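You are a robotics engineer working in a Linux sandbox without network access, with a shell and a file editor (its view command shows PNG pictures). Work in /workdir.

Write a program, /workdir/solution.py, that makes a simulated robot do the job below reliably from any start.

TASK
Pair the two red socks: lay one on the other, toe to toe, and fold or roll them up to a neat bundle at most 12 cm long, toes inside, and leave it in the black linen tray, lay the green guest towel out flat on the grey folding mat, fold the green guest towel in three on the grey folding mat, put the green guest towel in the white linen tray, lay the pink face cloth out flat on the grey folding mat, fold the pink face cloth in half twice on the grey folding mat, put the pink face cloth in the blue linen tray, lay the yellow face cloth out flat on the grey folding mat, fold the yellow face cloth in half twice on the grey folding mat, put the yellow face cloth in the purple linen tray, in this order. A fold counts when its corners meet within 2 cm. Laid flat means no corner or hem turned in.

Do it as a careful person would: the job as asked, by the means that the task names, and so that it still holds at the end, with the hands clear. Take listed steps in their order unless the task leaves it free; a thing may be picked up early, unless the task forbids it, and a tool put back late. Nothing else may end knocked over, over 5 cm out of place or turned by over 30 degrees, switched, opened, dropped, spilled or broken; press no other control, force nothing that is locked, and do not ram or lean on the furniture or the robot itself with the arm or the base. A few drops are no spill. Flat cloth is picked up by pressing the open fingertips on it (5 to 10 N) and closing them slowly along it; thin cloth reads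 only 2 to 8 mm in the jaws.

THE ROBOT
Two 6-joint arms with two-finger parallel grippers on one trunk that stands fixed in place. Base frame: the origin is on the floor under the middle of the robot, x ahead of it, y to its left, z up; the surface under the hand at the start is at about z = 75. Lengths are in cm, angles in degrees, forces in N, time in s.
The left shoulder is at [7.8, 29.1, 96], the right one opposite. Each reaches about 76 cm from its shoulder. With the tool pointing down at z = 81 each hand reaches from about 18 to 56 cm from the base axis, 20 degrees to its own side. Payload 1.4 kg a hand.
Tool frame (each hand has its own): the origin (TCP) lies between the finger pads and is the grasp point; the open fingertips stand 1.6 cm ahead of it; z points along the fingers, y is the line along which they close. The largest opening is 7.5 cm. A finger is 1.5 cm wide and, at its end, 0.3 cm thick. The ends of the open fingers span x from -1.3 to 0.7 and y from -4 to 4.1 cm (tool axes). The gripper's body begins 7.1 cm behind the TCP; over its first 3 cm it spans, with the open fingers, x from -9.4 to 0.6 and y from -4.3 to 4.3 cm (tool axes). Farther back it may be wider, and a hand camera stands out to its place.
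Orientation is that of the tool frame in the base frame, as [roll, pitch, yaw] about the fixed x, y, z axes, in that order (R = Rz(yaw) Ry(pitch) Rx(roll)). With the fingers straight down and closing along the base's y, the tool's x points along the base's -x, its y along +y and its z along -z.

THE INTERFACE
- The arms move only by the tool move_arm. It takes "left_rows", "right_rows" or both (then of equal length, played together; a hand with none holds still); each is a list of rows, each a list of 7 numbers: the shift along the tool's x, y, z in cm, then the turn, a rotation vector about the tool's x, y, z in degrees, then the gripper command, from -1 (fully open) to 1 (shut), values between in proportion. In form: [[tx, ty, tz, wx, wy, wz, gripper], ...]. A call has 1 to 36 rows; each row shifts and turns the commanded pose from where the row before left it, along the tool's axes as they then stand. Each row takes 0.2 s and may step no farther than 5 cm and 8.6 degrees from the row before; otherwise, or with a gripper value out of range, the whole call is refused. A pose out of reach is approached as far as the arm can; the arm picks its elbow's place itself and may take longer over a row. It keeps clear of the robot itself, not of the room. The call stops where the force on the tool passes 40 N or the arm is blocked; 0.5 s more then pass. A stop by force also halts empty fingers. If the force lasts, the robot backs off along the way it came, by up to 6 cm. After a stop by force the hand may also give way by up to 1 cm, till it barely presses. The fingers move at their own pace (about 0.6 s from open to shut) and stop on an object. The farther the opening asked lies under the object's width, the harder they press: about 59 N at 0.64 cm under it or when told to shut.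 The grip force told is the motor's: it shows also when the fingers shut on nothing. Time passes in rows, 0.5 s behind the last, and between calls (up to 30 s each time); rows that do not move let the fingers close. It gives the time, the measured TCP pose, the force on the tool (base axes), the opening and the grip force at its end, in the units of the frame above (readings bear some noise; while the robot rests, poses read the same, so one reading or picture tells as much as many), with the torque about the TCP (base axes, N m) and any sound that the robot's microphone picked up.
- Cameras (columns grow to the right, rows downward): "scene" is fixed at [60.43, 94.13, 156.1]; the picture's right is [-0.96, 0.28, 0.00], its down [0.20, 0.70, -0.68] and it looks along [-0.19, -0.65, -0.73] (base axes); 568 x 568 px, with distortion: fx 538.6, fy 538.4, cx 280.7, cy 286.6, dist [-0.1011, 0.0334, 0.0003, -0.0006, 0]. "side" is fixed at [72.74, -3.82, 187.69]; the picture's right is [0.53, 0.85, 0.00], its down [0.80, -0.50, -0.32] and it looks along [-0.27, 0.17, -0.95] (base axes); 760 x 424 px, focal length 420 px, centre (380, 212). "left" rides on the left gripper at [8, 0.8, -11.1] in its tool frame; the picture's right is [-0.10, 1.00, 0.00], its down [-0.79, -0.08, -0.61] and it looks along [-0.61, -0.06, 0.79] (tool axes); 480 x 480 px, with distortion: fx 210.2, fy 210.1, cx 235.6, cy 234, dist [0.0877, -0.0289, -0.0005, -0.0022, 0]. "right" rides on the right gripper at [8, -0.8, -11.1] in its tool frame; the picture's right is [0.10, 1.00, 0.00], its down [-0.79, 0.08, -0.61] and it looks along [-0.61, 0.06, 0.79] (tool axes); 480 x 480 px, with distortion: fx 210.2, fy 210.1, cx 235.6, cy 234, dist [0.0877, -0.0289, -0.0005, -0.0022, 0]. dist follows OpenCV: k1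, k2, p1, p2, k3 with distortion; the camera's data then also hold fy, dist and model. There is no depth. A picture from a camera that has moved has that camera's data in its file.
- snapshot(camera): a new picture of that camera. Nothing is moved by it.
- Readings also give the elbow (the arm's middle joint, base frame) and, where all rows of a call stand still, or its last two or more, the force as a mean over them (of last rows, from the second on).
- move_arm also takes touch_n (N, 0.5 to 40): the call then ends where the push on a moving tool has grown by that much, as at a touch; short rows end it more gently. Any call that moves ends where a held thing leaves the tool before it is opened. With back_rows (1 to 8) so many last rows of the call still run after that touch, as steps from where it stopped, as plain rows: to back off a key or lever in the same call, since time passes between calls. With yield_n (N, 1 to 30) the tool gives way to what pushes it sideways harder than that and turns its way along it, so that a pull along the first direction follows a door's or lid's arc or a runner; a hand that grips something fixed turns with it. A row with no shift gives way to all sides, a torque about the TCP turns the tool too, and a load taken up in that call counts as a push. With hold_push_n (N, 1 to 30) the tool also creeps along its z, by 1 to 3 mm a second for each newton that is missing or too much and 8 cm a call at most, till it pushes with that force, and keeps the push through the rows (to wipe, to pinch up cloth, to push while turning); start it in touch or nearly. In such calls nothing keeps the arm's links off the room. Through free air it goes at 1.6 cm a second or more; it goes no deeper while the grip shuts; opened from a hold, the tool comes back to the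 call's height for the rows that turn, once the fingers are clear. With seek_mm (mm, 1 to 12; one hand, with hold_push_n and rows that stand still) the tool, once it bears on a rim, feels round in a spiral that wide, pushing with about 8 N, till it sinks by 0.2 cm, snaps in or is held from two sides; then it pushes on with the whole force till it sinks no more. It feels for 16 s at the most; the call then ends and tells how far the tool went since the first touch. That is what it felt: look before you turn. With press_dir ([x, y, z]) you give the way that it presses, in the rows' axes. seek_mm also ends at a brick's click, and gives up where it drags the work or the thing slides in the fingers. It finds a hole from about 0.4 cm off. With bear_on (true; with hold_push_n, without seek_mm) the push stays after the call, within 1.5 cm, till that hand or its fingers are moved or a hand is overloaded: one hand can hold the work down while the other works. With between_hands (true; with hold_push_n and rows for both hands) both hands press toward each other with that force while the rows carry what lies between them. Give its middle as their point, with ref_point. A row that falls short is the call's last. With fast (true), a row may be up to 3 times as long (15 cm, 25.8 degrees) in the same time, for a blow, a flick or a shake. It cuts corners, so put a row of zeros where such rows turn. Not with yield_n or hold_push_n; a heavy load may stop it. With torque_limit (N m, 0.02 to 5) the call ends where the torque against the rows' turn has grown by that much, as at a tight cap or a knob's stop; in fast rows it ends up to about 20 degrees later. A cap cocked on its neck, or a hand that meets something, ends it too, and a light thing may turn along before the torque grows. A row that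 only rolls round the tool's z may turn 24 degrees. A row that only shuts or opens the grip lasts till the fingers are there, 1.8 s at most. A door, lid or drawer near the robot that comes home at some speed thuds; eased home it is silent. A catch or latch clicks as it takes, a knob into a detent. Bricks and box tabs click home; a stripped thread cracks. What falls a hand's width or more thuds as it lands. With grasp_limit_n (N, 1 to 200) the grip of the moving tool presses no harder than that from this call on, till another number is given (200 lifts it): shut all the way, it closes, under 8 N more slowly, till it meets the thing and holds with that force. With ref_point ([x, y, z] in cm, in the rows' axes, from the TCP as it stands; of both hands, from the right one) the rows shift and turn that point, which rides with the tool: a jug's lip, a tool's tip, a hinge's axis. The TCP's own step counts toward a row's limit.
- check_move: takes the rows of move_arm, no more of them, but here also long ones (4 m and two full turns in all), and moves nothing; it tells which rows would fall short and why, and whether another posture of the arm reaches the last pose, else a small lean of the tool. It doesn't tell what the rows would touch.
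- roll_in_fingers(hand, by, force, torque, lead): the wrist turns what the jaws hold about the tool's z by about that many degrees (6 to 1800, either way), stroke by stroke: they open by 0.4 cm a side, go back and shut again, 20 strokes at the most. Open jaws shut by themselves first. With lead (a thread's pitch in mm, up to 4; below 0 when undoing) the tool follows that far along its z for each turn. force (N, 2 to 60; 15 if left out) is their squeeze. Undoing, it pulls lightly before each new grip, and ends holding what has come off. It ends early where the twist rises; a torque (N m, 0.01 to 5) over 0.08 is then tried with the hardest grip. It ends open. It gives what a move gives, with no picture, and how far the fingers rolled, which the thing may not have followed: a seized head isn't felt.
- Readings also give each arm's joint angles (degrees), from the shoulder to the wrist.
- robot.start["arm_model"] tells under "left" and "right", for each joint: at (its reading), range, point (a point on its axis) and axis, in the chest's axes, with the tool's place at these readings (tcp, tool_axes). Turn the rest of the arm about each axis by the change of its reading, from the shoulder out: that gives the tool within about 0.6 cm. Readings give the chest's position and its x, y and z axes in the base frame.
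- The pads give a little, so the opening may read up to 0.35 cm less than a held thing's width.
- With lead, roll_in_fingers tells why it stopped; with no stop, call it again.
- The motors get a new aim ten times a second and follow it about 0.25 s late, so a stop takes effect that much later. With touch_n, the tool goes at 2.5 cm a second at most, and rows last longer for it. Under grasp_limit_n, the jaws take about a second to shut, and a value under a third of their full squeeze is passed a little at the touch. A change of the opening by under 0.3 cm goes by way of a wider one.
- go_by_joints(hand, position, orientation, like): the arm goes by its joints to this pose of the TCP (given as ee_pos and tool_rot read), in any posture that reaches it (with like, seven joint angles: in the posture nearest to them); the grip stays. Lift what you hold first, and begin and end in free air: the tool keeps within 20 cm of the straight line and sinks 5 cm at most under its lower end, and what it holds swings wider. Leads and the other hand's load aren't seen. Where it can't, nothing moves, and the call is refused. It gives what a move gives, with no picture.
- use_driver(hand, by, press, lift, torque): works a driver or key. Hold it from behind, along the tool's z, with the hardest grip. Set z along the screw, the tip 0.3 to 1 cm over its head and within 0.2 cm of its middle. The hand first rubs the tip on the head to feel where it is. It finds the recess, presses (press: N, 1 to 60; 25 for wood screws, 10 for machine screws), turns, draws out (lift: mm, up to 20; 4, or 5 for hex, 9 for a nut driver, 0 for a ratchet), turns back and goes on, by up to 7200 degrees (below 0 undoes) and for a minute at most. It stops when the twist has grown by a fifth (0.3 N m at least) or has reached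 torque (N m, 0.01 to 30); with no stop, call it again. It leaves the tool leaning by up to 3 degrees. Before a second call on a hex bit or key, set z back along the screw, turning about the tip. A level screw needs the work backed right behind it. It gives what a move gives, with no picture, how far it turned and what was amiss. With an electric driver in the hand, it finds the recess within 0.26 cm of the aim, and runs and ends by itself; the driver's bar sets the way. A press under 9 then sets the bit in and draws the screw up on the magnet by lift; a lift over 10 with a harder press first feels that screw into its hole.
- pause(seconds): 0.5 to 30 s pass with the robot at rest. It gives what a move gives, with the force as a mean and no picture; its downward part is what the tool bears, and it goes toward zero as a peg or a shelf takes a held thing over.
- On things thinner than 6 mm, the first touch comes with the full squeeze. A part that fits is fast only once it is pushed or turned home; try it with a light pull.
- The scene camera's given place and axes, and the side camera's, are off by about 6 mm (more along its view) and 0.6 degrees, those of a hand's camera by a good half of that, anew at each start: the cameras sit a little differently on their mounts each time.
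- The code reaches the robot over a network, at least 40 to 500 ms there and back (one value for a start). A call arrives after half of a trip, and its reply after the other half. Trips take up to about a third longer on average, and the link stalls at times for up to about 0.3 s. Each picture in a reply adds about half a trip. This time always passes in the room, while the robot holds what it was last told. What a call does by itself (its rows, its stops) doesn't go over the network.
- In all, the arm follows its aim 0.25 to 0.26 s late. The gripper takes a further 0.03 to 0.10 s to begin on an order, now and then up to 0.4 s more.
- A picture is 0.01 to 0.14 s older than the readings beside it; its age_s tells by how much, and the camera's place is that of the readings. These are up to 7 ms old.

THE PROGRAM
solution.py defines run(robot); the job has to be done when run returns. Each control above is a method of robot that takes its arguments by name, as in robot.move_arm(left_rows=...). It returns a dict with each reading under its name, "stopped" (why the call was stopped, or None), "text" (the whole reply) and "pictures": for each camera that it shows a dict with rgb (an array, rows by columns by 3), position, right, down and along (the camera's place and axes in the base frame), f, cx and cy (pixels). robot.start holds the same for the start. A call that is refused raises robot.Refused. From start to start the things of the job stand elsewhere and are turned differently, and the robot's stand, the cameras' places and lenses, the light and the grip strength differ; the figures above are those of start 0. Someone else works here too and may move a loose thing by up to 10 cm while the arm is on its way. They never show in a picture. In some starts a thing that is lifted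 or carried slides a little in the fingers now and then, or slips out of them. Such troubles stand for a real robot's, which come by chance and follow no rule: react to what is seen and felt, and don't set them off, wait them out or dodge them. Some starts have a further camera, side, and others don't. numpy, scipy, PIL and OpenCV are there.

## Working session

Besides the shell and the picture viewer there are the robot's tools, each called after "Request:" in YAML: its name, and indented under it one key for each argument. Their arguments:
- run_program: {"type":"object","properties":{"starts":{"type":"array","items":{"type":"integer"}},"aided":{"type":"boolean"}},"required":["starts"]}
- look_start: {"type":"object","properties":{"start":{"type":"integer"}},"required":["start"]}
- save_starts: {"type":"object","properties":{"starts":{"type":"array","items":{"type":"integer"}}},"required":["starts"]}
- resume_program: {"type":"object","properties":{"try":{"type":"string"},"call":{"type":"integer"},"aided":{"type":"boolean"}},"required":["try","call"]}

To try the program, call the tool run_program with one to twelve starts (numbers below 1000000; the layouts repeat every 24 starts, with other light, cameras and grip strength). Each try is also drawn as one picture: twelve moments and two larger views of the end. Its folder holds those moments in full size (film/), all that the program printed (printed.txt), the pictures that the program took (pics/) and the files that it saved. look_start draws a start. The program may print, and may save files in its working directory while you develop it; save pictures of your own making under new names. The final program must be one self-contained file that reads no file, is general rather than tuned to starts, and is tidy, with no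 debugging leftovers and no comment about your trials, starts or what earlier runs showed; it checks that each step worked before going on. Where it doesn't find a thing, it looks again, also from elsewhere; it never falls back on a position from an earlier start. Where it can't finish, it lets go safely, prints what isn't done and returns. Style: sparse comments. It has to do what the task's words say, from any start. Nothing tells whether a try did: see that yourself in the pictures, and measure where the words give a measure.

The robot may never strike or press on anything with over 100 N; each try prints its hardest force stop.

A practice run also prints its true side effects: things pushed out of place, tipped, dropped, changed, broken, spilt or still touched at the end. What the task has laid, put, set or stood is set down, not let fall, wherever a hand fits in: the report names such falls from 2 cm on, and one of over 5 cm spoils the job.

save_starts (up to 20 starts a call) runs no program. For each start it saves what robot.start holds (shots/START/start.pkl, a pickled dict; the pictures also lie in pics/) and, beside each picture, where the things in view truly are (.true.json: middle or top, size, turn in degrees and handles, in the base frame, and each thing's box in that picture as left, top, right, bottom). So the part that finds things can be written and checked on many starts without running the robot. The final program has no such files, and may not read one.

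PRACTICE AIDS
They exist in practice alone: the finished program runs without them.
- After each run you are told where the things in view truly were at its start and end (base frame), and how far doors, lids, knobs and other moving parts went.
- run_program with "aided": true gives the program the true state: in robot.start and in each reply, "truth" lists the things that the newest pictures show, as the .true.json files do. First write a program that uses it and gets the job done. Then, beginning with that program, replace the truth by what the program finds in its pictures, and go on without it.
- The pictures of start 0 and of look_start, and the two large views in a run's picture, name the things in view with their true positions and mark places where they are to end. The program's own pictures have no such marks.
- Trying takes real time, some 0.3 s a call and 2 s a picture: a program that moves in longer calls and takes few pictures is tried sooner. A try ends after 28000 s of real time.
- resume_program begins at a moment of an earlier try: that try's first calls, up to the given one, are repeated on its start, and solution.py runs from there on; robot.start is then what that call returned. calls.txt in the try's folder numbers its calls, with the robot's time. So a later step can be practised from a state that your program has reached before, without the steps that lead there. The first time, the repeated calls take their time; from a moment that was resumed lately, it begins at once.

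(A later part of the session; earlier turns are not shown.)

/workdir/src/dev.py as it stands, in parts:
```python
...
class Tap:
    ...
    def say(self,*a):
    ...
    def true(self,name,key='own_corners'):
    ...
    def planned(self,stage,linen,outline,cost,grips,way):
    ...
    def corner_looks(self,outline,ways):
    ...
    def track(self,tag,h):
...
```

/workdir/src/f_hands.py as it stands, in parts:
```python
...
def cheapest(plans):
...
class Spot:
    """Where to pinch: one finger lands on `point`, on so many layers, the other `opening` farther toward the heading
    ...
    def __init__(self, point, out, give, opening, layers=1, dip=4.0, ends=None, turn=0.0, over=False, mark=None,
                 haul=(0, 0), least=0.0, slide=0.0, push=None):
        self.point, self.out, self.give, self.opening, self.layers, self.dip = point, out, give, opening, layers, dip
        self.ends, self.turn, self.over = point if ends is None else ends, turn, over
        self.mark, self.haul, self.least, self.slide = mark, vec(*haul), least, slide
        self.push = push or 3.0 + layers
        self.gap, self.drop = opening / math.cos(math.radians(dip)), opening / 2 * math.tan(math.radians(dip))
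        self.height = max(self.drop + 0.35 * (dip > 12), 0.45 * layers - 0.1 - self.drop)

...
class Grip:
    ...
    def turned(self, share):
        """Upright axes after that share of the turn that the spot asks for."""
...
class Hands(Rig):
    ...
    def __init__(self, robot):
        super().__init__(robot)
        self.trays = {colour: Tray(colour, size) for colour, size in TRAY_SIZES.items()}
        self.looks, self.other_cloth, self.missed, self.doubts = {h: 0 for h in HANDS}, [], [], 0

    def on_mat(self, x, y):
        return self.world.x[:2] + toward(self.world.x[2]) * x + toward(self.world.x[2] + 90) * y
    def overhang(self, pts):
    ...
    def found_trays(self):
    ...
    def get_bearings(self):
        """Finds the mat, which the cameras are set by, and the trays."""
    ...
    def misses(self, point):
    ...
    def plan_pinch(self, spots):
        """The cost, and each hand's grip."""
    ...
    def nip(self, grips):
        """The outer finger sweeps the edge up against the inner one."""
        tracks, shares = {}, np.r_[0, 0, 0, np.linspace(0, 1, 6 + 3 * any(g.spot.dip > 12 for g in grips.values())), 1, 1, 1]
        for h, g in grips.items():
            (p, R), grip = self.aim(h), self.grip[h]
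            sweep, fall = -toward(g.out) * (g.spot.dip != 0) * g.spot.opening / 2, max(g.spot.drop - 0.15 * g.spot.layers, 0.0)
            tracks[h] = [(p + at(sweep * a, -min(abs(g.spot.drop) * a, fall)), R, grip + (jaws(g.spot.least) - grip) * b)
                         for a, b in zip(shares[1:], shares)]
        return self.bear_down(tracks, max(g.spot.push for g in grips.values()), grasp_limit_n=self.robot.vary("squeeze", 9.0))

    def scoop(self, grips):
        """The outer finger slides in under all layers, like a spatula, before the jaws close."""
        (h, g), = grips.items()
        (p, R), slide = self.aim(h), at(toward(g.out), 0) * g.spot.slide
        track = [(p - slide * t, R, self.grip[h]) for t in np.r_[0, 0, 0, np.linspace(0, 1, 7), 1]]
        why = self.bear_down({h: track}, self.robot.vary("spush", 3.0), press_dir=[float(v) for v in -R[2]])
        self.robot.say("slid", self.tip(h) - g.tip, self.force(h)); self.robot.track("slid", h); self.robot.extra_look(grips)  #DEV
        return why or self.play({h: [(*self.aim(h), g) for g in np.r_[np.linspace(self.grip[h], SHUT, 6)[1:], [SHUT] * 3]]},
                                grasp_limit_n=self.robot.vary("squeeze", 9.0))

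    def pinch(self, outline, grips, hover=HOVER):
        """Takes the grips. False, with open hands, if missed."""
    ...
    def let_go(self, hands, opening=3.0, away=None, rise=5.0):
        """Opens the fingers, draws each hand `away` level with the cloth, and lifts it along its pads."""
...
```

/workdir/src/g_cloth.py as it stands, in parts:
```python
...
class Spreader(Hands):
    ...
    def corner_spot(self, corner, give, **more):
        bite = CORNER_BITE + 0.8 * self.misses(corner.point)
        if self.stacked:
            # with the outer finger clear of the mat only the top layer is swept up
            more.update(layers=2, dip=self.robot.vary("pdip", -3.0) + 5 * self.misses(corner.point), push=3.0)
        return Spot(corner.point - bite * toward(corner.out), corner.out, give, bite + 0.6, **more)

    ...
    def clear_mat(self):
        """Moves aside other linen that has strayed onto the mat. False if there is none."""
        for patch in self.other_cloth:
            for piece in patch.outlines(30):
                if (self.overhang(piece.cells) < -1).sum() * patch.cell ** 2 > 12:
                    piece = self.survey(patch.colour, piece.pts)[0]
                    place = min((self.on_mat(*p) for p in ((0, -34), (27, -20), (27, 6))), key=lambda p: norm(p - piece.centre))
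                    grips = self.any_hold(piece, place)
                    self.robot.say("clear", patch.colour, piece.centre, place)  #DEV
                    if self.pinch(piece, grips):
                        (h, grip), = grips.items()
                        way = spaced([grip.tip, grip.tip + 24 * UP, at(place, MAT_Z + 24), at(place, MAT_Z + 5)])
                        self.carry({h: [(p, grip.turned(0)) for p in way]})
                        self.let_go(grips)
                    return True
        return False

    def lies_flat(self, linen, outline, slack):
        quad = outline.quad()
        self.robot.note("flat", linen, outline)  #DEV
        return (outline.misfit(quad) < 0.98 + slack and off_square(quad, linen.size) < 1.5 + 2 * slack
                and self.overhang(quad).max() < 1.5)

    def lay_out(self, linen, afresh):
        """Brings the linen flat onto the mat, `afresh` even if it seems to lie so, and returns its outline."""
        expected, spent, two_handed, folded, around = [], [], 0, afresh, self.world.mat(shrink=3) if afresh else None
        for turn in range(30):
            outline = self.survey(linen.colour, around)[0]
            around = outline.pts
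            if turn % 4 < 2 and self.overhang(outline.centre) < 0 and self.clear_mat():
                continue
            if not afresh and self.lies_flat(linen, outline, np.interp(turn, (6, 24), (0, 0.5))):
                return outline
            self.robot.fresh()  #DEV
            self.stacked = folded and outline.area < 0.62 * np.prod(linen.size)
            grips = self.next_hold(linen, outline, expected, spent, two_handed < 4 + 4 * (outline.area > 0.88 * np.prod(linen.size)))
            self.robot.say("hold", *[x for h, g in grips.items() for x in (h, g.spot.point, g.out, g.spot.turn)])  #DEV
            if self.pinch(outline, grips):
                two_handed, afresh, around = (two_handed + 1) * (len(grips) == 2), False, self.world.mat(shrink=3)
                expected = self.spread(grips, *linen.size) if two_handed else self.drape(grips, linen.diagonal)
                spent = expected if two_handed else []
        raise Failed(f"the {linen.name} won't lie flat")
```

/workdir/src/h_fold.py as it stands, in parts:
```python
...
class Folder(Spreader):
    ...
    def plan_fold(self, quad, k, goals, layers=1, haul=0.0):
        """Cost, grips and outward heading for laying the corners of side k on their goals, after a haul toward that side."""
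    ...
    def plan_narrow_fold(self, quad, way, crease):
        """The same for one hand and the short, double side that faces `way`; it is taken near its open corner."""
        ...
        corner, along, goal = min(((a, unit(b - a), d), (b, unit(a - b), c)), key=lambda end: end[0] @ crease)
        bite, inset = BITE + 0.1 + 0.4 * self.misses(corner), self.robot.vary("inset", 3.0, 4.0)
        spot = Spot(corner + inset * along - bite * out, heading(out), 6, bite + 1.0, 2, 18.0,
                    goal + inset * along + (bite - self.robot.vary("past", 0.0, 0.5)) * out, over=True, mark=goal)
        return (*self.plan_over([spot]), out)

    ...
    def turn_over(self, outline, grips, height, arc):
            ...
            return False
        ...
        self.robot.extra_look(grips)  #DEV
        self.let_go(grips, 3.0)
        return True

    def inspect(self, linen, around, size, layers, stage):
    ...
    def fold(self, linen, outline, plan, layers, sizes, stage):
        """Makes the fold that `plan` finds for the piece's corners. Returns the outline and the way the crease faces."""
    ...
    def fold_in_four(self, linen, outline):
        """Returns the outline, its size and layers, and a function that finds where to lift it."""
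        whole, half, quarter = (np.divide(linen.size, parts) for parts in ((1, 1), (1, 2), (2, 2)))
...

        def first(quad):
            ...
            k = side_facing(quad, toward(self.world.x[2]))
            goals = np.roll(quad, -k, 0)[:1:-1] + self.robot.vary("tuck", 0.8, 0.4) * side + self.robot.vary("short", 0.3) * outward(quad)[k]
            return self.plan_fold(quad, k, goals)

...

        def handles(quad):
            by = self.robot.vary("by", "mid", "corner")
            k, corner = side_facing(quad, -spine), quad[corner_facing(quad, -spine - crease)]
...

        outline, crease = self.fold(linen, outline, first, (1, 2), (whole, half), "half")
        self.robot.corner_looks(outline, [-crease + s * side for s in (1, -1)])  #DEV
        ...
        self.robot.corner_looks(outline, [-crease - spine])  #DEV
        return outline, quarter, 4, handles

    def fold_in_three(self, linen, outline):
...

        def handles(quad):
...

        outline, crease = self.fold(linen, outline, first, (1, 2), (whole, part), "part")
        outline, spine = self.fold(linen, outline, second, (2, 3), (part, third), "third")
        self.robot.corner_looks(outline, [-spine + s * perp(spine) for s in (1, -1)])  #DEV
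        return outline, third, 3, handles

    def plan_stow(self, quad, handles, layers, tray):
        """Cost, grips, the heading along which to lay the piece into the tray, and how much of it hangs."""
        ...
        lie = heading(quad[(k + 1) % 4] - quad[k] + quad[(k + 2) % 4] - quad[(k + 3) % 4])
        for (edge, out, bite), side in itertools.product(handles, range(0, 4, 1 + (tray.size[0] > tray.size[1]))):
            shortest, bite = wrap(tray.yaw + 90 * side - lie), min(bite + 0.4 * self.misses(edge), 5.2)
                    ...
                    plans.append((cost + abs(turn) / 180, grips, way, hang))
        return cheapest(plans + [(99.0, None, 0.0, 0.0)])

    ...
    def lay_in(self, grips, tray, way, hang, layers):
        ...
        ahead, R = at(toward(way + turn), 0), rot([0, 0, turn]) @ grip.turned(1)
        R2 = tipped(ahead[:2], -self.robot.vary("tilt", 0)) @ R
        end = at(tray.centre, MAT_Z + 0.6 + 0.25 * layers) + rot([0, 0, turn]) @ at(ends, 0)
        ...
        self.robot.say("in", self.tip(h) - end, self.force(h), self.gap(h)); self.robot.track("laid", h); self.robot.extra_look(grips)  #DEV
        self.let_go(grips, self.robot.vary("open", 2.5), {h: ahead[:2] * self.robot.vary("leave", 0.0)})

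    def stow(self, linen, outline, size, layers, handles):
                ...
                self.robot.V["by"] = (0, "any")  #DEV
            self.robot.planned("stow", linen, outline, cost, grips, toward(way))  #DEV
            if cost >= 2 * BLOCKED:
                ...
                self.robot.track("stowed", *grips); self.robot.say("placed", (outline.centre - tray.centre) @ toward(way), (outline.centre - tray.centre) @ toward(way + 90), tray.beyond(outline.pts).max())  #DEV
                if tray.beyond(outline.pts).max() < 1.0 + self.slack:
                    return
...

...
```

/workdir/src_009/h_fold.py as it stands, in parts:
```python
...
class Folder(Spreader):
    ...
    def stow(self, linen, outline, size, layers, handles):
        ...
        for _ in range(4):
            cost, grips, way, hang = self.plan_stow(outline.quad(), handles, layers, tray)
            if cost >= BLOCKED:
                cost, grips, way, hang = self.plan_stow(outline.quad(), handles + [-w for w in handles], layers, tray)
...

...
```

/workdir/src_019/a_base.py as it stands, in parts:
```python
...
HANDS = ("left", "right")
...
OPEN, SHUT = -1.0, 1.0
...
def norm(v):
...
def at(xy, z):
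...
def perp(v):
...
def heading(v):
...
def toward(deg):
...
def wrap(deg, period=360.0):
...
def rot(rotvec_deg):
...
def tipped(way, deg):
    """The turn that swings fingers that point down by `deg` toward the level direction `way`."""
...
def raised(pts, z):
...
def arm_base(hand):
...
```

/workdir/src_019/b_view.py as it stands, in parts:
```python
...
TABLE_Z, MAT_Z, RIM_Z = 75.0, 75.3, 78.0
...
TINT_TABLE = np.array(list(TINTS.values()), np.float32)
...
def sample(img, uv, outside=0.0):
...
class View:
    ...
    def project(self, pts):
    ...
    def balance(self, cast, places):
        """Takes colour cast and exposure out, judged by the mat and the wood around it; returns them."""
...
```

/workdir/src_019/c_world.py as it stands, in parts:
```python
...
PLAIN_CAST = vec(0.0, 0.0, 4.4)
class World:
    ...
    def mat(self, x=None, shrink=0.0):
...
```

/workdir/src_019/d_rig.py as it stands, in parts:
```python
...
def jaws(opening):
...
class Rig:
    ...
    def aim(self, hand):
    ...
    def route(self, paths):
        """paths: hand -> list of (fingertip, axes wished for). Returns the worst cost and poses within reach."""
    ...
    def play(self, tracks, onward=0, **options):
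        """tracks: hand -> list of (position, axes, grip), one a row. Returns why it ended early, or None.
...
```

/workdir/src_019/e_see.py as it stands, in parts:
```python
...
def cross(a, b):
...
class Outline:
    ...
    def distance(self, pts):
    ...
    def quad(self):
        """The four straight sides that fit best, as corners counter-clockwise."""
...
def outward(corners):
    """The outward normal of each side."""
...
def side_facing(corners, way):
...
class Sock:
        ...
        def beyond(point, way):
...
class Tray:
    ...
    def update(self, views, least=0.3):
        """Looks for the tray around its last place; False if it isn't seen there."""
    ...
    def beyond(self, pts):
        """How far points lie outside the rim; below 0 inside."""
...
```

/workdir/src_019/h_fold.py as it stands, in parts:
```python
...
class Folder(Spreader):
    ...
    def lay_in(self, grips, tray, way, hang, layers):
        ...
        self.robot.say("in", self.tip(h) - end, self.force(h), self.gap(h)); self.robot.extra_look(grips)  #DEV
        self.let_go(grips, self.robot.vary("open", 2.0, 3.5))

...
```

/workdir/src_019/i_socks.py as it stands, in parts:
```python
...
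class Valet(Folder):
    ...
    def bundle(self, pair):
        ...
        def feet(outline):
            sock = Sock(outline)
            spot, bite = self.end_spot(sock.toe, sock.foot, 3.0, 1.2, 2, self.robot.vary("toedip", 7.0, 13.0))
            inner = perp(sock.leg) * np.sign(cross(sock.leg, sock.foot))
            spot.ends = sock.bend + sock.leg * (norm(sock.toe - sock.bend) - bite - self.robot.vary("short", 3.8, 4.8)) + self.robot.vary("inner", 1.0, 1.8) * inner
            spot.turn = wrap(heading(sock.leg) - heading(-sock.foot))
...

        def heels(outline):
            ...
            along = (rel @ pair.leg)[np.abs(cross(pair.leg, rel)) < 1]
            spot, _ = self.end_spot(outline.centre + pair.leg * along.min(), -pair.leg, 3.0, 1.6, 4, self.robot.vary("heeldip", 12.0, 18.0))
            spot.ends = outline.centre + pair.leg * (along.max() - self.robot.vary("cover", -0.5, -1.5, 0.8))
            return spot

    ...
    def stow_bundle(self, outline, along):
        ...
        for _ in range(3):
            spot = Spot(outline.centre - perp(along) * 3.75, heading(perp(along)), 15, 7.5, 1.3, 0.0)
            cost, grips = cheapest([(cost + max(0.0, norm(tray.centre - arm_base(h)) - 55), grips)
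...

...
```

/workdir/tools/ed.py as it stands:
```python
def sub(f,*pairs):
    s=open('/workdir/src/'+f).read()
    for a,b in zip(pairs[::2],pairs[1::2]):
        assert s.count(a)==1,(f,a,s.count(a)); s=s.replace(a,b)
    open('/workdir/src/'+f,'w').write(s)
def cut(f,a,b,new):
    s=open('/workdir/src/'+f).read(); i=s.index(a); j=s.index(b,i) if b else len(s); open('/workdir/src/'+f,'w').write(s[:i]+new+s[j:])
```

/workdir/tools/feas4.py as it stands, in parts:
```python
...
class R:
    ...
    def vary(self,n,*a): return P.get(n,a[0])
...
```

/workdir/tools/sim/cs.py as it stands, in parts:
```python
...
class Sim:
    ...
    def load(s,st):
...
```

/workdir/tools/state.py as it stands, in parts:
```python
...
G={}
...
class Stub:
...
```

View /workdir/view/a.png

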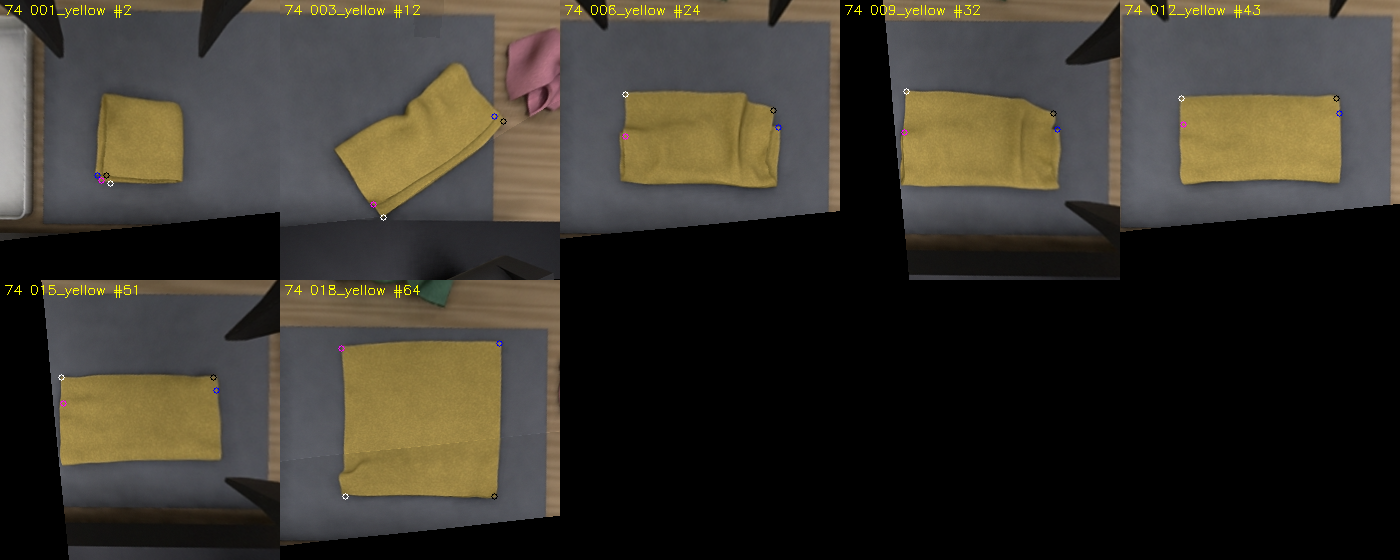

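```bash
cd /workdir && cat src/b_view.py src/c_world.py
```

```text
# ---------------------------------------------------------------- pictures

TABLE_Z, MAT_Z, RIM_Z = 75.0, 75.3, 78.0
MAT_SIZE = (34.0, 43.0)

# log(R/G), log(B/G) against the grey of the mat
TINTS = {"grey": (0.0, 0.0), "wood": (0.17, -0.30), "red": (0.85, -0.10), "green": (-0.36, -0.30),
         "pink": (0.43, 0.05), "yellow": (0.17, -0.76), "blue": (-0.28, 0.27), "purple": (0.21, 0.43)}
TINT_NAMES = list(TINTS)
TINT_TABLE = np.array(list(TINTS.values()), np.float32)
CLOTH_COLOURS = ("red", "green", "pink", "yellow")
# how well a log brightness, taken against the mat's, suits each kind of grey
GREYS = {"black": ((-0.45, -0.1), (1, -1)), "white": ((-1.0, -0.4, 0.0, 0.4), (-1, 0, 0.3, 1)),
         "grey": ((-0.7, -0.4, 0.25, 0.5), (-0.6, 1, 1, -0.6))}

# outlines of the two open fingers about their tips, in the left camera's picture
FINGER_OUTLINES = (((-23.6, 33.6), (-7.6, 10.8), (0, 0), (3.6, 4.8), (5, 17), (4.8, 40)),
                   ((-0.8, 37.6), (-2.8, 7.6), (0, 0), (7.2, 7.6), (17, 23.6), (33, 36)))
FINGERTIPS = np.array([[0.75, -3.92, 1.6], [0.75, 3.92, 1.6]])


def sample(img, uv, outside=0.0):
    uv = np.asarray(uv, np.float32)
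    flat = uv if uv.ndim == 3 else uv.reshape(1, -1, 2)
    out = cv2.remap(img, flat, None, cv2.INTER_LINEAR, borderValue=(outside,) * 4)
    return out.reshape(uv.shape[:-1] + img.shape[2:])


def nearest_tint(ch):
    d = ((ch[..., None, :2] - TINT_TABLE) ** 2).sum(-1)
    return d.argmin(-1), np.sqrt(d.min(-1))


class View:
    """A picture with its camera; R's columns are the picture's right, down and along."""

    def __init__(self, name, pic):
        self.name, self.rgb = name, np.ascontiguousarray(pic["rgb"])
        self.pos = np.array(pic["position"], float)
        u, _, vt = np.linalg.svd(np.array([pic["right"], pic["down"], pic["along"]], float).T)
        self.R = u @ vt
        self.K = np.array([[pic["f"], 0, pic["cx"]], [0, pic.get("fy", pic["f"]), pic["cy"]], [0, 0, 1]], float)
        self.dist = np.array(pic.get("dist", np.zeros(5)), float)
        a = np.log(cv2.GaussianBlur(self.rgb.astype(np.float32), (0, 0), 0.7) + 4)
        self.ch = np.dstack([a[..., 0] - a[..., 1], a[..., 2] - a[..., 1], a[..., 1]])
        self.free = np.ones(self.rgb.shape[:2], np.float32)

    def project(self, pts):
        c = (np.asarray(pts, float) - self.pos) @ self.R
        depth = np.maximum(c[..., 2], 1e-3)
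        x, y = c[..., 0] / depth, c[..., 1] / depth
        r2 = x * x + y * y
        k1, k2, p1, p2, k3 = self.dist
        f = 1 + r2 * (k1 + r2 * (k2 + r2 * k3))
        u = self.K[0, 0] * (x * f + 2 * p1 * x * y + p2 * (r2 + 2 * x * x)) + self.K[0, 2]
        v = self.K[1, 1] * (y * f + p1 * (r2 + 2 * y * y) + 2 * p2 * x * y) + self.K[1, 2]
        return np.where((r2 < 2.6)[..., None], np.stack([u, v], -1), -1e4)

    def ideal(self, uv):
        n = cv2.undistortPoints(np.asarray(uv, float).reshape(-1, 1, 2), self.K, self.dist).reshape(-1, 2)
        return np.c_[n, np.ones(len(n))]

    def on_plane(self, uv, z):
        d = self.ideal(uv) @ self.R.T
        return self.pos + d * ((z - self.pos[2]) / np.minimum(d[:, 2], -1e-3))[:, None]

    def balance(self, cast, places):
        """Takes colour cast and exposure out, judged by the mat and the wood around it; returns them."""
        uv = self.project(places)
        s = sample(self.ch, uv)[sample(self.free, uv) > 0.99]
        s = s[s[:, 2] > 3.5]
        for reach in (0.2, 0.12, 0.08):
            kind, off = nearest_tint(s - cast)
            good = (kind < 2) & (off < reach)
            if good.sum() > 30:
                cast = np.median(s[good] - np.c_[TINT_TABLE[kind[good]], 0.15 * kind[good]], 0)
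        self.ch -= cast
        return cast

    def fingertips(self, guesses):
        """Where the open fingers' tips stand in a hand's picture."""
        img, found = np.log(cv2.GaussianBlur(self.rgb.astype(np.float32), (0, 0), 0.7) + 8), []
        outlines = np.array(FINGER_OUTLINES, float)
        if self.name == "right":
            outlines = outlines[::-1, ::-1] * [-1, 1]
        shifts = np.mgrid[-14:14.1:0.5, -12:12.1:0.5].reshape(2, -1).T
        for guess, outline in zip(guesses, outlines):
            score = np.zeros(len(shifts))
            for a, b in zip(outline, outline[1:]):
                out = -perp(unit(b - a)) * 1.8
                pts = guess + shifts[:, None] + np.linspace(a, b, 6)[1:-1]
                step = np.linalg.norm(sample(img, pts + out) - sample(img, pts - out), axis=-1)
                score += np.minimum(step, 0.9).sum(1)
            found.append(guess + shifts[score.argmax()])
        return np.array(found)

    def mat_edges(self, corners, reach):
        """Rows (side, ideal ray) where grey turns to wood within `reach` pixels of the mat's outline."""
        found, steps = [], np.arange(-reach - 6, reach + 7.0)
        for k in range(4):
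            a, b = corners[k], corners[(k + 1) % 4]
            pts, along = np.linspace(a, b, 34)[2:-2], unit(b - a)
            uv = self.project(pts)
            t = self.project(pts + 0.1 * along) - uv
            n = np.c_[-t[:, 1], t[:, 0]] / (np.linalg.norm(t, axis=1)[:, None] + 1e-9)
            n *= np.sign(((self.project(pts - 0.1 * at(perp(along), 0)) - uv) * n).sum(1))[:, None]
            grid = uv[:, None] + steps[None, :, None] * n[:, None]
            s, free = sample(self.ch, grid), sample(self.free, grid) > 0.99
            w, off = (s[..., 0] * 0.17 - s[..., 1] * 0.3) / 0.119, np.abs(s[..., 0] * 0.3 + s[..., 1] * 0.17) / 0.345
            grey = free & (np.abs(w) < 0.4) & (off < 0.08) & (np.abs(s[..., 2] + 0.15) < 0.7)
            wood = free & (w > 0.55) & (w < 1.6) & (off < 0.1) & (s[..., 2] > -1.0)
            hit = (w[:, 6:-6] < 0.5) & (w[:, 7:-5] >= 0.5) & wood[:, 8:-4] & wood[:, 9:-3]
            for j in range(5):
                hit &= grey[:, j:j - 12]
            for i in np.flatnonzero(hit.any(1)):
                j = 6 + min(np.flatnonzero(hit[i]), key=lambda j: abs(steps[j + 6]))
                found.append([k, *(uv[i] + n[i] * (steps[j] + (0.5 - w[i, j]) / (w[i, j + 1] - w[i, j])))])
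        found = np.array(found).reshape(-1, 3)
        return np.c_[found[:, 0], self.ideal(found[:, 1:])] if len(found) else np.zeros((0, 4))
# ---------------------------------------------------------------- calibration

PLAIN_CAST = vec(0.0, 0.0, 4.4)


class World:
    """Running estimate of the mat's place and of how joints and cameras differ from their readings."""

    SLOT = {"left": 3, "right": 18, "scene": 33, "side": 39}

    def __init__(self):
        arm = [1, 1, 1, 3, 2.5, 2.5] + [0.8, 1.2, 0.8] + [0.3] * 3 + [0.35] * 3
        fixed = [0.6] * 3 + [0.5] * 3
        self.x = np.zeros(45)
        self.info = np.diag(1 / np.array([4, 4, 4] + arm * 2 + fixed * 2, float) ** 2)
        self.cast, self.fixed = {}, set()

    def mat(self, x=None, shrink=0.0):
        x = self.x if x is None else x
        return rectangle(x[:2], x[2], np.array(MAT_SIZE) - 2 * shrink)

    def bias(self, hand, q, x=None):
        x = (self.x if x is None else x)[self.SLOT[hand]:]
        j = np.radians(q).T
        a, b, c = j[1], j[1] + j[2] - math.radians(104), j[1] + j[2] + j[3] - math.pi / 2
        load = [0.8 * np.sin(a) + 0.5 * np.cos(b) - 0.6, np.cos(b) + 0.3 * np.cos(c) - 0.9, np.cos(c)]
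        d = np.zeros_like(q) + x[:6]
        d[..., 1:4] += x[6:9] * np.array(load).T
        return d

    def true_pose(self, hand, read, x=None):
        q = inverse(hand, *read)
        return forward(hand, q + self.bias(hand, q, x))[:2]

    def read_joints(self, hand, p, R):
        q = inverse(hand, p, R)
        return q - self.bias(hand, q - self.bias(hand, q))

    def camera(self, name, given, read, x):
        """True place and axes of a camera; x may end in six numbers for this picture's own error."""
        i = self.SLOT[name]
        if name not in HANDS:
            return given[0] + x[i:i + 3], rot(x[i + 3:i + 6]) @ given[1]
        p, R = self.true_pose(name, read, x)
        if len(x) > 45:
            p, R = p + x[45:48], rot(x[48:51]) @ R
        return (p + R @ (read[1].T @ (given[0] - read[0]) + x[i + 9:i + 12]),
                R @ rot(x[i + 12:i + 15]) @ read[1].T @ given[1])

    def place(self, view, read=None, tips=False, own=True):
        """Puts the picture's camera where it truly is, and learns from it."""
        name, given = view.name, (view.pos, view.R)
        view.pos, view.R = self.camera(name, given, read, self.x)
        spread = (np.mgrid[-16:32:1.5, -30:30:1.5].reshape(2, -1).T @ rot([0, 0, self.x[2]])[:2, :2].T) + self.x[:2]
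        first = name not in self.cast
        self.cast[name] = view.balance(self.cast.get(name, PLAIN_CAST), raised(spread, MAT_Z))
        if name in self.fixed:
            return view
        seen = None
        if tips:
            guess = (FINGERTIPS @ read[1].T + read[0] - given[0]) @ given[1] @ view.R.T + view.pos
            seen = view.ideal(view.fingertips(view.project(guess)))[:, :2]
        own_info = np.diag(1 / np.array([0.25] * 3 + [0.45] * 3) ** 2)
        prior, x0 = np.block([[self.info, np.zeros((45, 6))], [np.zeros((6, 45)), own_info]]), np.r_[self.x, np.zeros(6)]
        i = self.SLOT[name]
        used = [0, 1, 2] + (list(range(i, i + 15)) + list(range(45, 51)) if name in HANDS else list(range(i, i + 6)))
        f, x = view.K[0, 0], x0.copy()

        def misfit(x, edges):
            pos, R = self.camera(name, given, read, x)
            c = raised(self.mat(x), MAT_Z) - pos
            n = (np.cross(c, np.roll(c, -1, 0)) @ R)[edges[:, 0].astype(int)]
            r = f * (n * edges[:, 1:]).sum(1) / np.linalg.norm(n[:, :2], axis=1) / 1.5
            if seen is None:
                return r
            mount = x[i + 9:i + 15]
            c = (FINGERTIPS - read[1].T @ (given[0] - read[0]) - mount[:3]) @ rot(mount[3:]) @ read[1].T @ given[1]
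            return np.r_[r, f * (c[:, :2] / c[:, 2:] - seen).ravel() / 1.2]

        H = prior
        for reach, scales in ((38 if first else 14, (20, 6, 2)), (5, (1, 1))):
            edges = view.mat_edges(raised(self.mat(x), MAT_Z), reach)
            if len(edges) < 8:
                break
            for scale in scales:
                r = misfit(x, edges)
                J = np.zeros((len(r), 51))
                for k in used:
                    J[:, k] = (misfit(x + 1e-3 * np.eye(51)[k], edges) - r) / 1e-3
                w = 1 / (1 + (r / scale) ** 2)
                H = prior + J.T @ (J * w[:, None])
                x = x - np.linalg.solve(H, J.T @ (w * r) + prior @ (x - x0))
            view.pos, view.R = self.camera(name, given, read, x)
        view.edges = np.bincount(edges[:, 0].astype(int), minlength=4)
        self.x = x[:45]
        self.info = H[:45, :45] - H[:45, 45:] @ np.linalg.solve(H[45:, 45:], H[45:, :45])
        view.pos, view.R = self.camera(name, given, read, x if own else self.x)
        if name not in HANDS and (view.edges > 6).sum() >= 3:
            self.fixed.add(name)
        return view

    def find_mat(self, views):
        """First guess at the mat: the grey rectangle that has wood around it."""
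        for view in views:
            view.balance(PLAIN_CAST, raised(np.mgrid[20:70:2, -45:45:2].reshape(2, -1).T, MAT_Z))
        patch = Patch(views, "grey", vec(40, 0), 70, MAT_Z, 0.5)
        score, place, yaw = patch.fit_rectangle(MAT_SIZE, range(-20, 21, 2), 0.4)
        self.x[:3] = *place, yaw
        return score
```

```bash
cd /workdir && cat > /tmp/e.py <<'P'
import sys; sys.path.insert(0,'tools')
from ed import *
sub('b_view.py','''    def balance(self, cast, places):
        """Takes colour cast and exposure out, judged by the mat and the wood around it; returns them."""
        uv = self.project(places)
        s = sample(self.ch, uv)[sample(self.free, uv) > 0.99]
        s = s[s[:, 2] > 3.5]
''','''    def balance(self, cast, places, first=False):
        """Takes colour cast and exposure out, judged by the mat and the wood around it; returns them."""
        uv = self.project(places)
        s = sample(self.ch, uv)[sample(self.free, uv) > 0.99]
        s = s[s[:, 2] > 3.5]
        if first and len(s):
            shifts = np.mgrid[-0.3:0.31:0.03, -0.45:0.46:0.03].reshape(2, -1).T
            shares = [(spatial.distance.cdist(cast[:2] + shifts + tint, s[:, :2]) < 0.06).mean(1) for tint in TINT_TABLE[:2]]
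            cast = cast + at(shifts[(np.sqrt(shares).sum(0) - 0.5 * np.linalg.norm(shifts, axis=1)).argmax()], 0)
''')
sub('c_world.py','''view.balance(self.cast.get(name, PLAIN_CAST), raised(spread, MAT_Z))''','''view.balance(self.cast.get(name, self.cast.get("scene", PLAIN_CAST)), raised(spread, MAT_Z), first)''',
'''.reshape(2, -1).T, MAT_Z))
        patch''','''.reshape(2, -1).T, MAT_Z), True)
        patch''')
P
python3 /tmp/e.py; cat > /tmp/t.py <<'P'
import sys,glob,pickle,json,os,numpy as np
sys.path.insert(0,'/workdir/tools')
from state import *
runs={}
for r in sorted(glob.glob('/workdir/runs/*')):
    no=int(r.split('start')[1].split('_')[0])
    if no>=40 and os.path.exists(r+'/pics/000_scene.png') and int(os.path.basename(r)[:3])<13: runs[no]=os.path.basename(r)
class S:
    def __init__(s,no): s.start=pickle.load(open(f'/workdir/shots/{no}/start.pkl','rb'))
for no in list(range(40))+sorted(runs):
    rig=G['Hands'](S(no) if no<40 else Stub(runs[no])); rig.get_bearings(); w=rig.world
    T=json.load(open(f'/workdir/shots/{no%24}/pics/000_scene.true.json'))['things']; m=[t for t in T if 'mat' in t['name']][0]['top']
    c=np.array([w.cast[k] for k in('scene','left','right')]); d=np.abs(c[1:,:2]-c[0,:2]).max()
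    e=np.linalg.norm(w.x[:2]-m[:2]); nt=len(rig.found_trays())
    if e>1.3 or d>0.1 or np.abs(c[:,:2]).max()>0.2 or nt<4: print(no,np.round(w.x[:2]-m[:2],1),np.round(c,2).tolist(),nt)
P
OMP_NUM_THREADS=1 python3 /tmp/t.py
```

```text
6 [ 0.3 -0.2] [[0.04, -0.06, 4.4], [-0.07, -0.0, 4.44], [-0.03, -0.02, 4.44]] 4
11 [-0.5 -0.3] [[0.15, -0.07, 4.39], [0.01, -0.0, 4.3], [0.01, 0.0, 4.37]] 4
32 [1.  0.3] [[0.03, 0.05, 4.32], [0.0, -0.03, 4.28], [0.05, -0.06, 4.47]] 4Traceback (most recent call last):
  File "/tmp/t.py", line 11, in <module>
    rig=G['Hands'](S(no) if no<40 else Stub(runs[no])); rig.get_bearings(); w=rig.world
                                                        ~~~~~~~~~~~~~~~~^^
  File "<string>", line 956, in get_bearings
  File "<string>", line 475, in view_of
  File "<string>", line 466, in mask_arms
cv2.error: OpenCV(4.12.0) /io/opencv/modules/imgproc/src/drawing.cpp:2404: error: (-215:Assertion failed) points.checkVector(2, CV_32S) >= 0 in function 'fillConvexPoly'
```

Request:
save_starts:
  starts: [40,41,42,43,44,45,46,47,54,55,56,61,62,63,72,73,75,76,77,81]

```text
shots/40: start.pkl, pics/000_scene.true.json, pics/000_right.true.json, pics/000_left.true.json, pics/000_side.true.json
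shots/41: start.pkl, pics/000_scene.true.json, pics/000_right.true.json, pics/000_left.true.json, pics/000_side.true.json
shots/42: start.pkl, pics/000_scene.true.json, pics/000_right.true.json, pics/000_left.true.json, pics/000_side.true.json
shots/43: start.pkl, pics/000_scene.true.json, pics/000_right.true.json, pics/000_left.true.json, pics/000_side.true.json
shots/44: start.pkl, pics/000_scene.true.json, pics/000_right.true.json, pics/000_left.true.json, pics/000_side.true.json
shots/45: start.pkl, pics/000_scene.true.json, pics/000_right.true.json, pics/000_left.true.json, pics/000_side.true.json
shots/46: start.pkl, pics/000_scene.true.json, pics/000_right.true.json, pics/000_left.true.json, pics/000_side.true.json
shots/47: start.pkl, pics/000_scene.true.json, pics/000_right.true.json, pics/000_left.true.json, pics/000_side.true.json
shots/54: start.pkl, pics/000_scene.true.json, pics/000_right.true.json, pics/000_left.true.json, pics/000_side.true.json
shots/55: start.pkl, pics/000_scene.true.json, pics/000_right.true.json, pics/000_left.true.json, pics/000_side.true.json
shots/56: start.pkl, pics/000_scene.true.json, pics/000_right.true.json, pics/000_left.true.json, pics/000_side.true.json
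shots/61: start.pkl, pics/000_scene.true.json, pics/000_right.true.json, pics/000_left.true.json, pics/000_side.true.json
shots/62: start.pkl, pics/000_scene.true.json, pics/000_right.true.json, pics/000_left.true.json, pics/000_side.true.json
shots/63: start.pkl, pics/000_scene.true.json, pics/000_right.true.json, pics/000_left.true.json, pics/000_side.true.json
shots/72: start.pkl, pics/000_scene.true.json, pics/000_right.true.json, pics/000_left.true.json, pics/000_side.true.json
shots/73: start.pkl, pics/000_scene.true.json, pics/000_right.true.json, pics/000_left.true.json, pics/000_side.true.json
shots/75: start.pkl, pics/000_scene.true.json, pics/000_right.true.json, pics/000_left.true.json, pics/000_side.true.json
shots/76: start.pkl, pics/000_scene.true.json, pics/000_right.true.json, pics/000_left.true.json, pics/000_side.true.json
shots/77: start.pkl, pics/000_scene.true.json, pics/000_right.true.json, pics/000_left.true.json, pics/000_side.true.json
shots/81: start.pkl, pics/000_scene.true.json, pics/000_right.true.json, pics/000_left.true.json, pics/000_side.true.json
```

```bash
cd /workdir && sed -i 's/^for no in list.*/for no in sorted(int(d) for d in os.listdir("\/workdir\/shots") if int(d)>32):/; s/S(no) if no<40 else Stub(runs\[no\])/S(no)/' /tmp/t.py && OMP_NUM_THREADS=1 python3 /tmp/t.py
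```

```text
40 [-0.2 -0.1] [[-0.04, 0.05, 4.6], [-0.06, 0.05, 4.52], [-0.04, 0.06, 4.56]] 3
46 [ 0.5 -0.3] [[0.18, -0.13, 4.41], [-0.0, -0.04, 4.48], [-0.01, -0.04, 4.41]] 4
```

```bash
cd /workdir && cat > /tmp/e.py <<'P'
import sys; sys.path.insert(0,'tools')
from ed import *
sub('g_cloth.py','''        if self.stacked:
            # with the outer finger clear of the mat only the top layer is swept up
            more.update(layers=2, dip=self.robot.vary("pdip", -3.0) + 5 * self.misses(corner.point), push=3.0)
''','''        if any(norm(corner.point - p) < 4 for p in self.stacked) and not self.misses(corner.point):
            # with the outer finger clear of the mat only the top layer is swept up
            more.update(layers=2, dip=-3.0, push=3.0)
''','''            self.stacked = folded and outline.area < 0.62 * np.prod(linen.size)
''','''            self.stacked = expected if afresh or folded and outline.area < 0.62 * np.prod(linen.size) else []
''','''        expected, spent, two_handed, folded, around = [], [], 0, afresh, self.world.mat(shrink=3) if afresh else None
''','''        expected, spent, two_handed, folded = self.stacked * afresh, [], 0, afresh
        around = self.world.mat(shrink=3) if afresh else None
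''','''                spent = expected if two_handed else []
''','''                spent = expected if two_handed else []
                if self.stacked and not two_handed:
                    expected = expected[:1]
''','''(self.overhang(piece.cells) < -1).sum() * patch.cell ** 2 > 12:''','''(self.overhang(piece.cells) < 0.3).sum() * patch.cell ** 2 > 6:''',
'''range(30):''','''range(50):''')
sub('f_hands.py','''        self.looks, self.other_cloth, self.missed, self.doubts = {h: 0 for h in HANDS}, [], [], 0
''','''        self.looks, self.other_cloth, self.missed, self.doubts = {h: 0 for h in HANDS}, [], [], 0
        self.stacked = []  # where the cloth's corners were last laid on each other
''','''slide=0.0, push=None):''','''slide=0.0, push=None, squeeze=9.0):''','''        self.push = push or 3.0 + layers''','''        self.push, self.squeeze = push or 3.0 + layers, squeeze''',
'''grips.values()), grasp_limit_n=self.robot.vary("squeeze", 9.0))''','''grips.values()), grasp_limit_n=g.spot.squeeze)''',
'''        return why or self.play({h: [(*self.aim(h), g) for g in np.r_[np.linspace(self.grip[h], SHUT, 6)[1:], [SHUT] * 3]]},
                                grasp_limit_n=self.robot.vary("squeeze", 9.0))''','''        closing = np.r_[np.linspace(self.grip[h], jaws(0.3), 6)[1:], [jaws(0.3)] * 3]
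        return why or self.play({h: [(*self.aim(h), grip) for grip in closing]}, grasp_limit_n=g.spot.squeeze)''')
sub('h_fold.py','''        self.let_go(grips, 3.0)
        return True''','''        self.let_go(grips, 3.0)
        self.stacked = [g.spot.mark + g.spot.haul for g in grips.values() if g.spot.mark is not None]
        return True''',
'''                    goal + inset * along + (bite - self.robot.vary("past", 0.0, 0.5)) * out, over=True, mark=goal)''',
'''                    goal + (inset - self.robot.vary("wide", 0.3, 0.9)) * along + (bite - self.robot.vary("past", 0.4, 0.9)) * out,
                    over=True, mark=goal, least=0.25)''',
'''self.robot.vary("inset", 3.0, 4.0)''','''self.robot.vary("inset", 2.2, 3.2)''',
'''self.robot.vary("tuck", 0.8, 0.4)''','''self.robot.vary("tuck", 1.0, 1.3)''',
'''self.robot.vary("short", 0.3) * outward(quad)[k]
            return self.plan_fold(quad, k, goals)''','''self.robot.vary("short", 0.0, 0.3) * outward(quad)[k]
            return self.plan_fold(quad, k, goals)''')
cut('h_fold.py','''        def handles(quad):
            by =''','''        outline, crease = self.fold(linen, outline, first, (1, 2), (whole, half)''','')
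sub('h_fold.py','''        return outline, quarter, 4, handles''','''        return outline, quarter, 4, ((-spine, 0.0), (-crease, 1.5), (spine, 4.0), (crease, 5.0))''',
'''        return outline, third, 3, handles''','''        return outline, third, 3, ((perp(spine), 0.0), (-perp(spine), 0.0))''',
'''Returns the outline, its size and layers, and a function that finds where to lift it.''','''Returns the outline, its size and layers, and the ways that the sides face by which it may be lifted, with a cost.''')
cut('h_fold.py','''        def handles(quad):
            ks =''','''        outline, crease = self.fold(linen, outline, first, (1, 2), (whole, part)''','')
cut('h_fold.py','''        for (edge, out, bite), side in''','''        return cheapest(plans + [(99.0''','''        for (facing, penalty), dip, side in itertools.product(handles, (42, 34, 26), range(0, 4, 1 + (tray.size[0] > tray.size[1]))):
            k, penalty = side_facing(quad, facing), penalty + (42 - dip) / 10
            edge, out, opening = np.roll(quad, -k, 0)[:2].mean(0), outward(quad)[k], 6.0 * toward(dip)[0]
            shortest, bite = wrap(tray.yaw + 90 * side - lie), self.robot.vary("sbite", 4.0, 4.6) + 0.4 * self.misses(edge)
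            for h, turn in itertools.product(HANDS, (shortest, shortest - math.copysign(360, shortest))):
                spot = Spot(edge - bite * out, heading(out), 8, opening, layers, dip, turn=turn, slide=bite + 1 - opening / 2)
                way = heading(out) + turn
                spot.ends = tray.centre + rot([0, 0, turn])[:2, :2] @ (spot.point - quad.mean(0)) + self.robot.vary("ahead", 0.3) * toward(way)
                if abs(turn) < 230 and norm(spot.ends - arm_base(h)) < 70 and all(penalty < plan[0] for plan in plans):
                    cost, grips = self.plan_pinch({h: spot})
                    R, hang = grips[h].turned(1), ((spot.point - quad) @ out).max()
                    cost += 2 * self.route({h: [(at(spot.ends - toward(way) * hang, MAT_Z + hang + 5), R),
                                                (at(spot.ends, MAT_Z + 1.5), tipped(toward(way), -20) @ R)]})[0]
                    plans.append((cost + penalty + abs(turn) / 180, grips, way, hang))
''')
cut('h_fold.py','''            quad = outline.quad()
            cost, grips, way, hang = self.plan_stow(quad, handles(quad)''','''            self.robot.planned("stow"''','''            cost, grips, way, hang = self.plan_stow(outline.quad(), handles, layers, tray)
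''')
sub('h_fold.py','''self.robot.vary("tilt", 0)''','''self.robot.vary("tilt", 20)''','''self.let_go(grips, self.robot.vary("open", 2.5), {h: ahead[:2] * self.robot.vary("leave", 0.0)})''','''self.let_go(grips, self.robot.vary("open", 2.0, 3.5))''',
'''            if self.pinch(outline, grips):
                self.robot.track("shut"''','''            self.robot.say("handle", *[x for g in grips.values() for x in (g.out, g.spot.dip, g.spot.turn)])  #DEV
            if self.pinch(outline, grips):
                self.stacked = []
                self.robot.track("shut"''',
'''                if tray.beyond(outline.pts).max() < 1.0 + self.slack:''','''                self.robot.corner_looks(outline, [toward(way + a) for a in (45, -45)] if layers == 3 else [toward(way + 45 * np.sign(cross(*[handles[i][0] for i in (0, 1)])))])  #DEV
                if tray.beyond(outline.pts).max() < 1.0 + self.slack:''')
sub('i_socks.py','''sock.foot, 3.0, 1.2, 2, self.robot.vary("toedip", 7.0, 13.0))''','''sock.foot, 3.6, 1.2, 2, self.robot.vary("toedip", 7.0, 13.0), least=0.4)''',
'''self.robot.vary("short", 3.8, 4.8)''','''self.robot.vary("short", 2.3, 3.3)''','''self.robot.vary("inner", 1.0, 1.8)''','''self.robot.vary("inner", 0.3, 1.0)''',
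'''self.robot.vary("cover", -0.5, -1.5, 0.8)''','''self.robot.vary("cover", 0.8, 2.0)''','''self.robot.vary("heeldip", 12.0, 18.0))''','''self.robot.vary("heeldip", 12.0, 18.0), least=0.5)''',
'''15, 7.5, 1.3, 0.0)''','''15, 7.5, 1.3, 0.0, squeeze=self.robot.vary("squeeze", 4.0, 6.0))''')
P
python3 /tmp/e.py; ./mk.sh; OMP_NUM_THREADS=1 python3 tools/fake.py 17 stack PLAN handle FAIL ABORT DONE Error 2>&1 | cut -c1-200 | tail -30
```

```text
[#4 7/1] stack 1.81 [45.9,-29.2] [28.8,-30.7]
cpu 142.656923344
```

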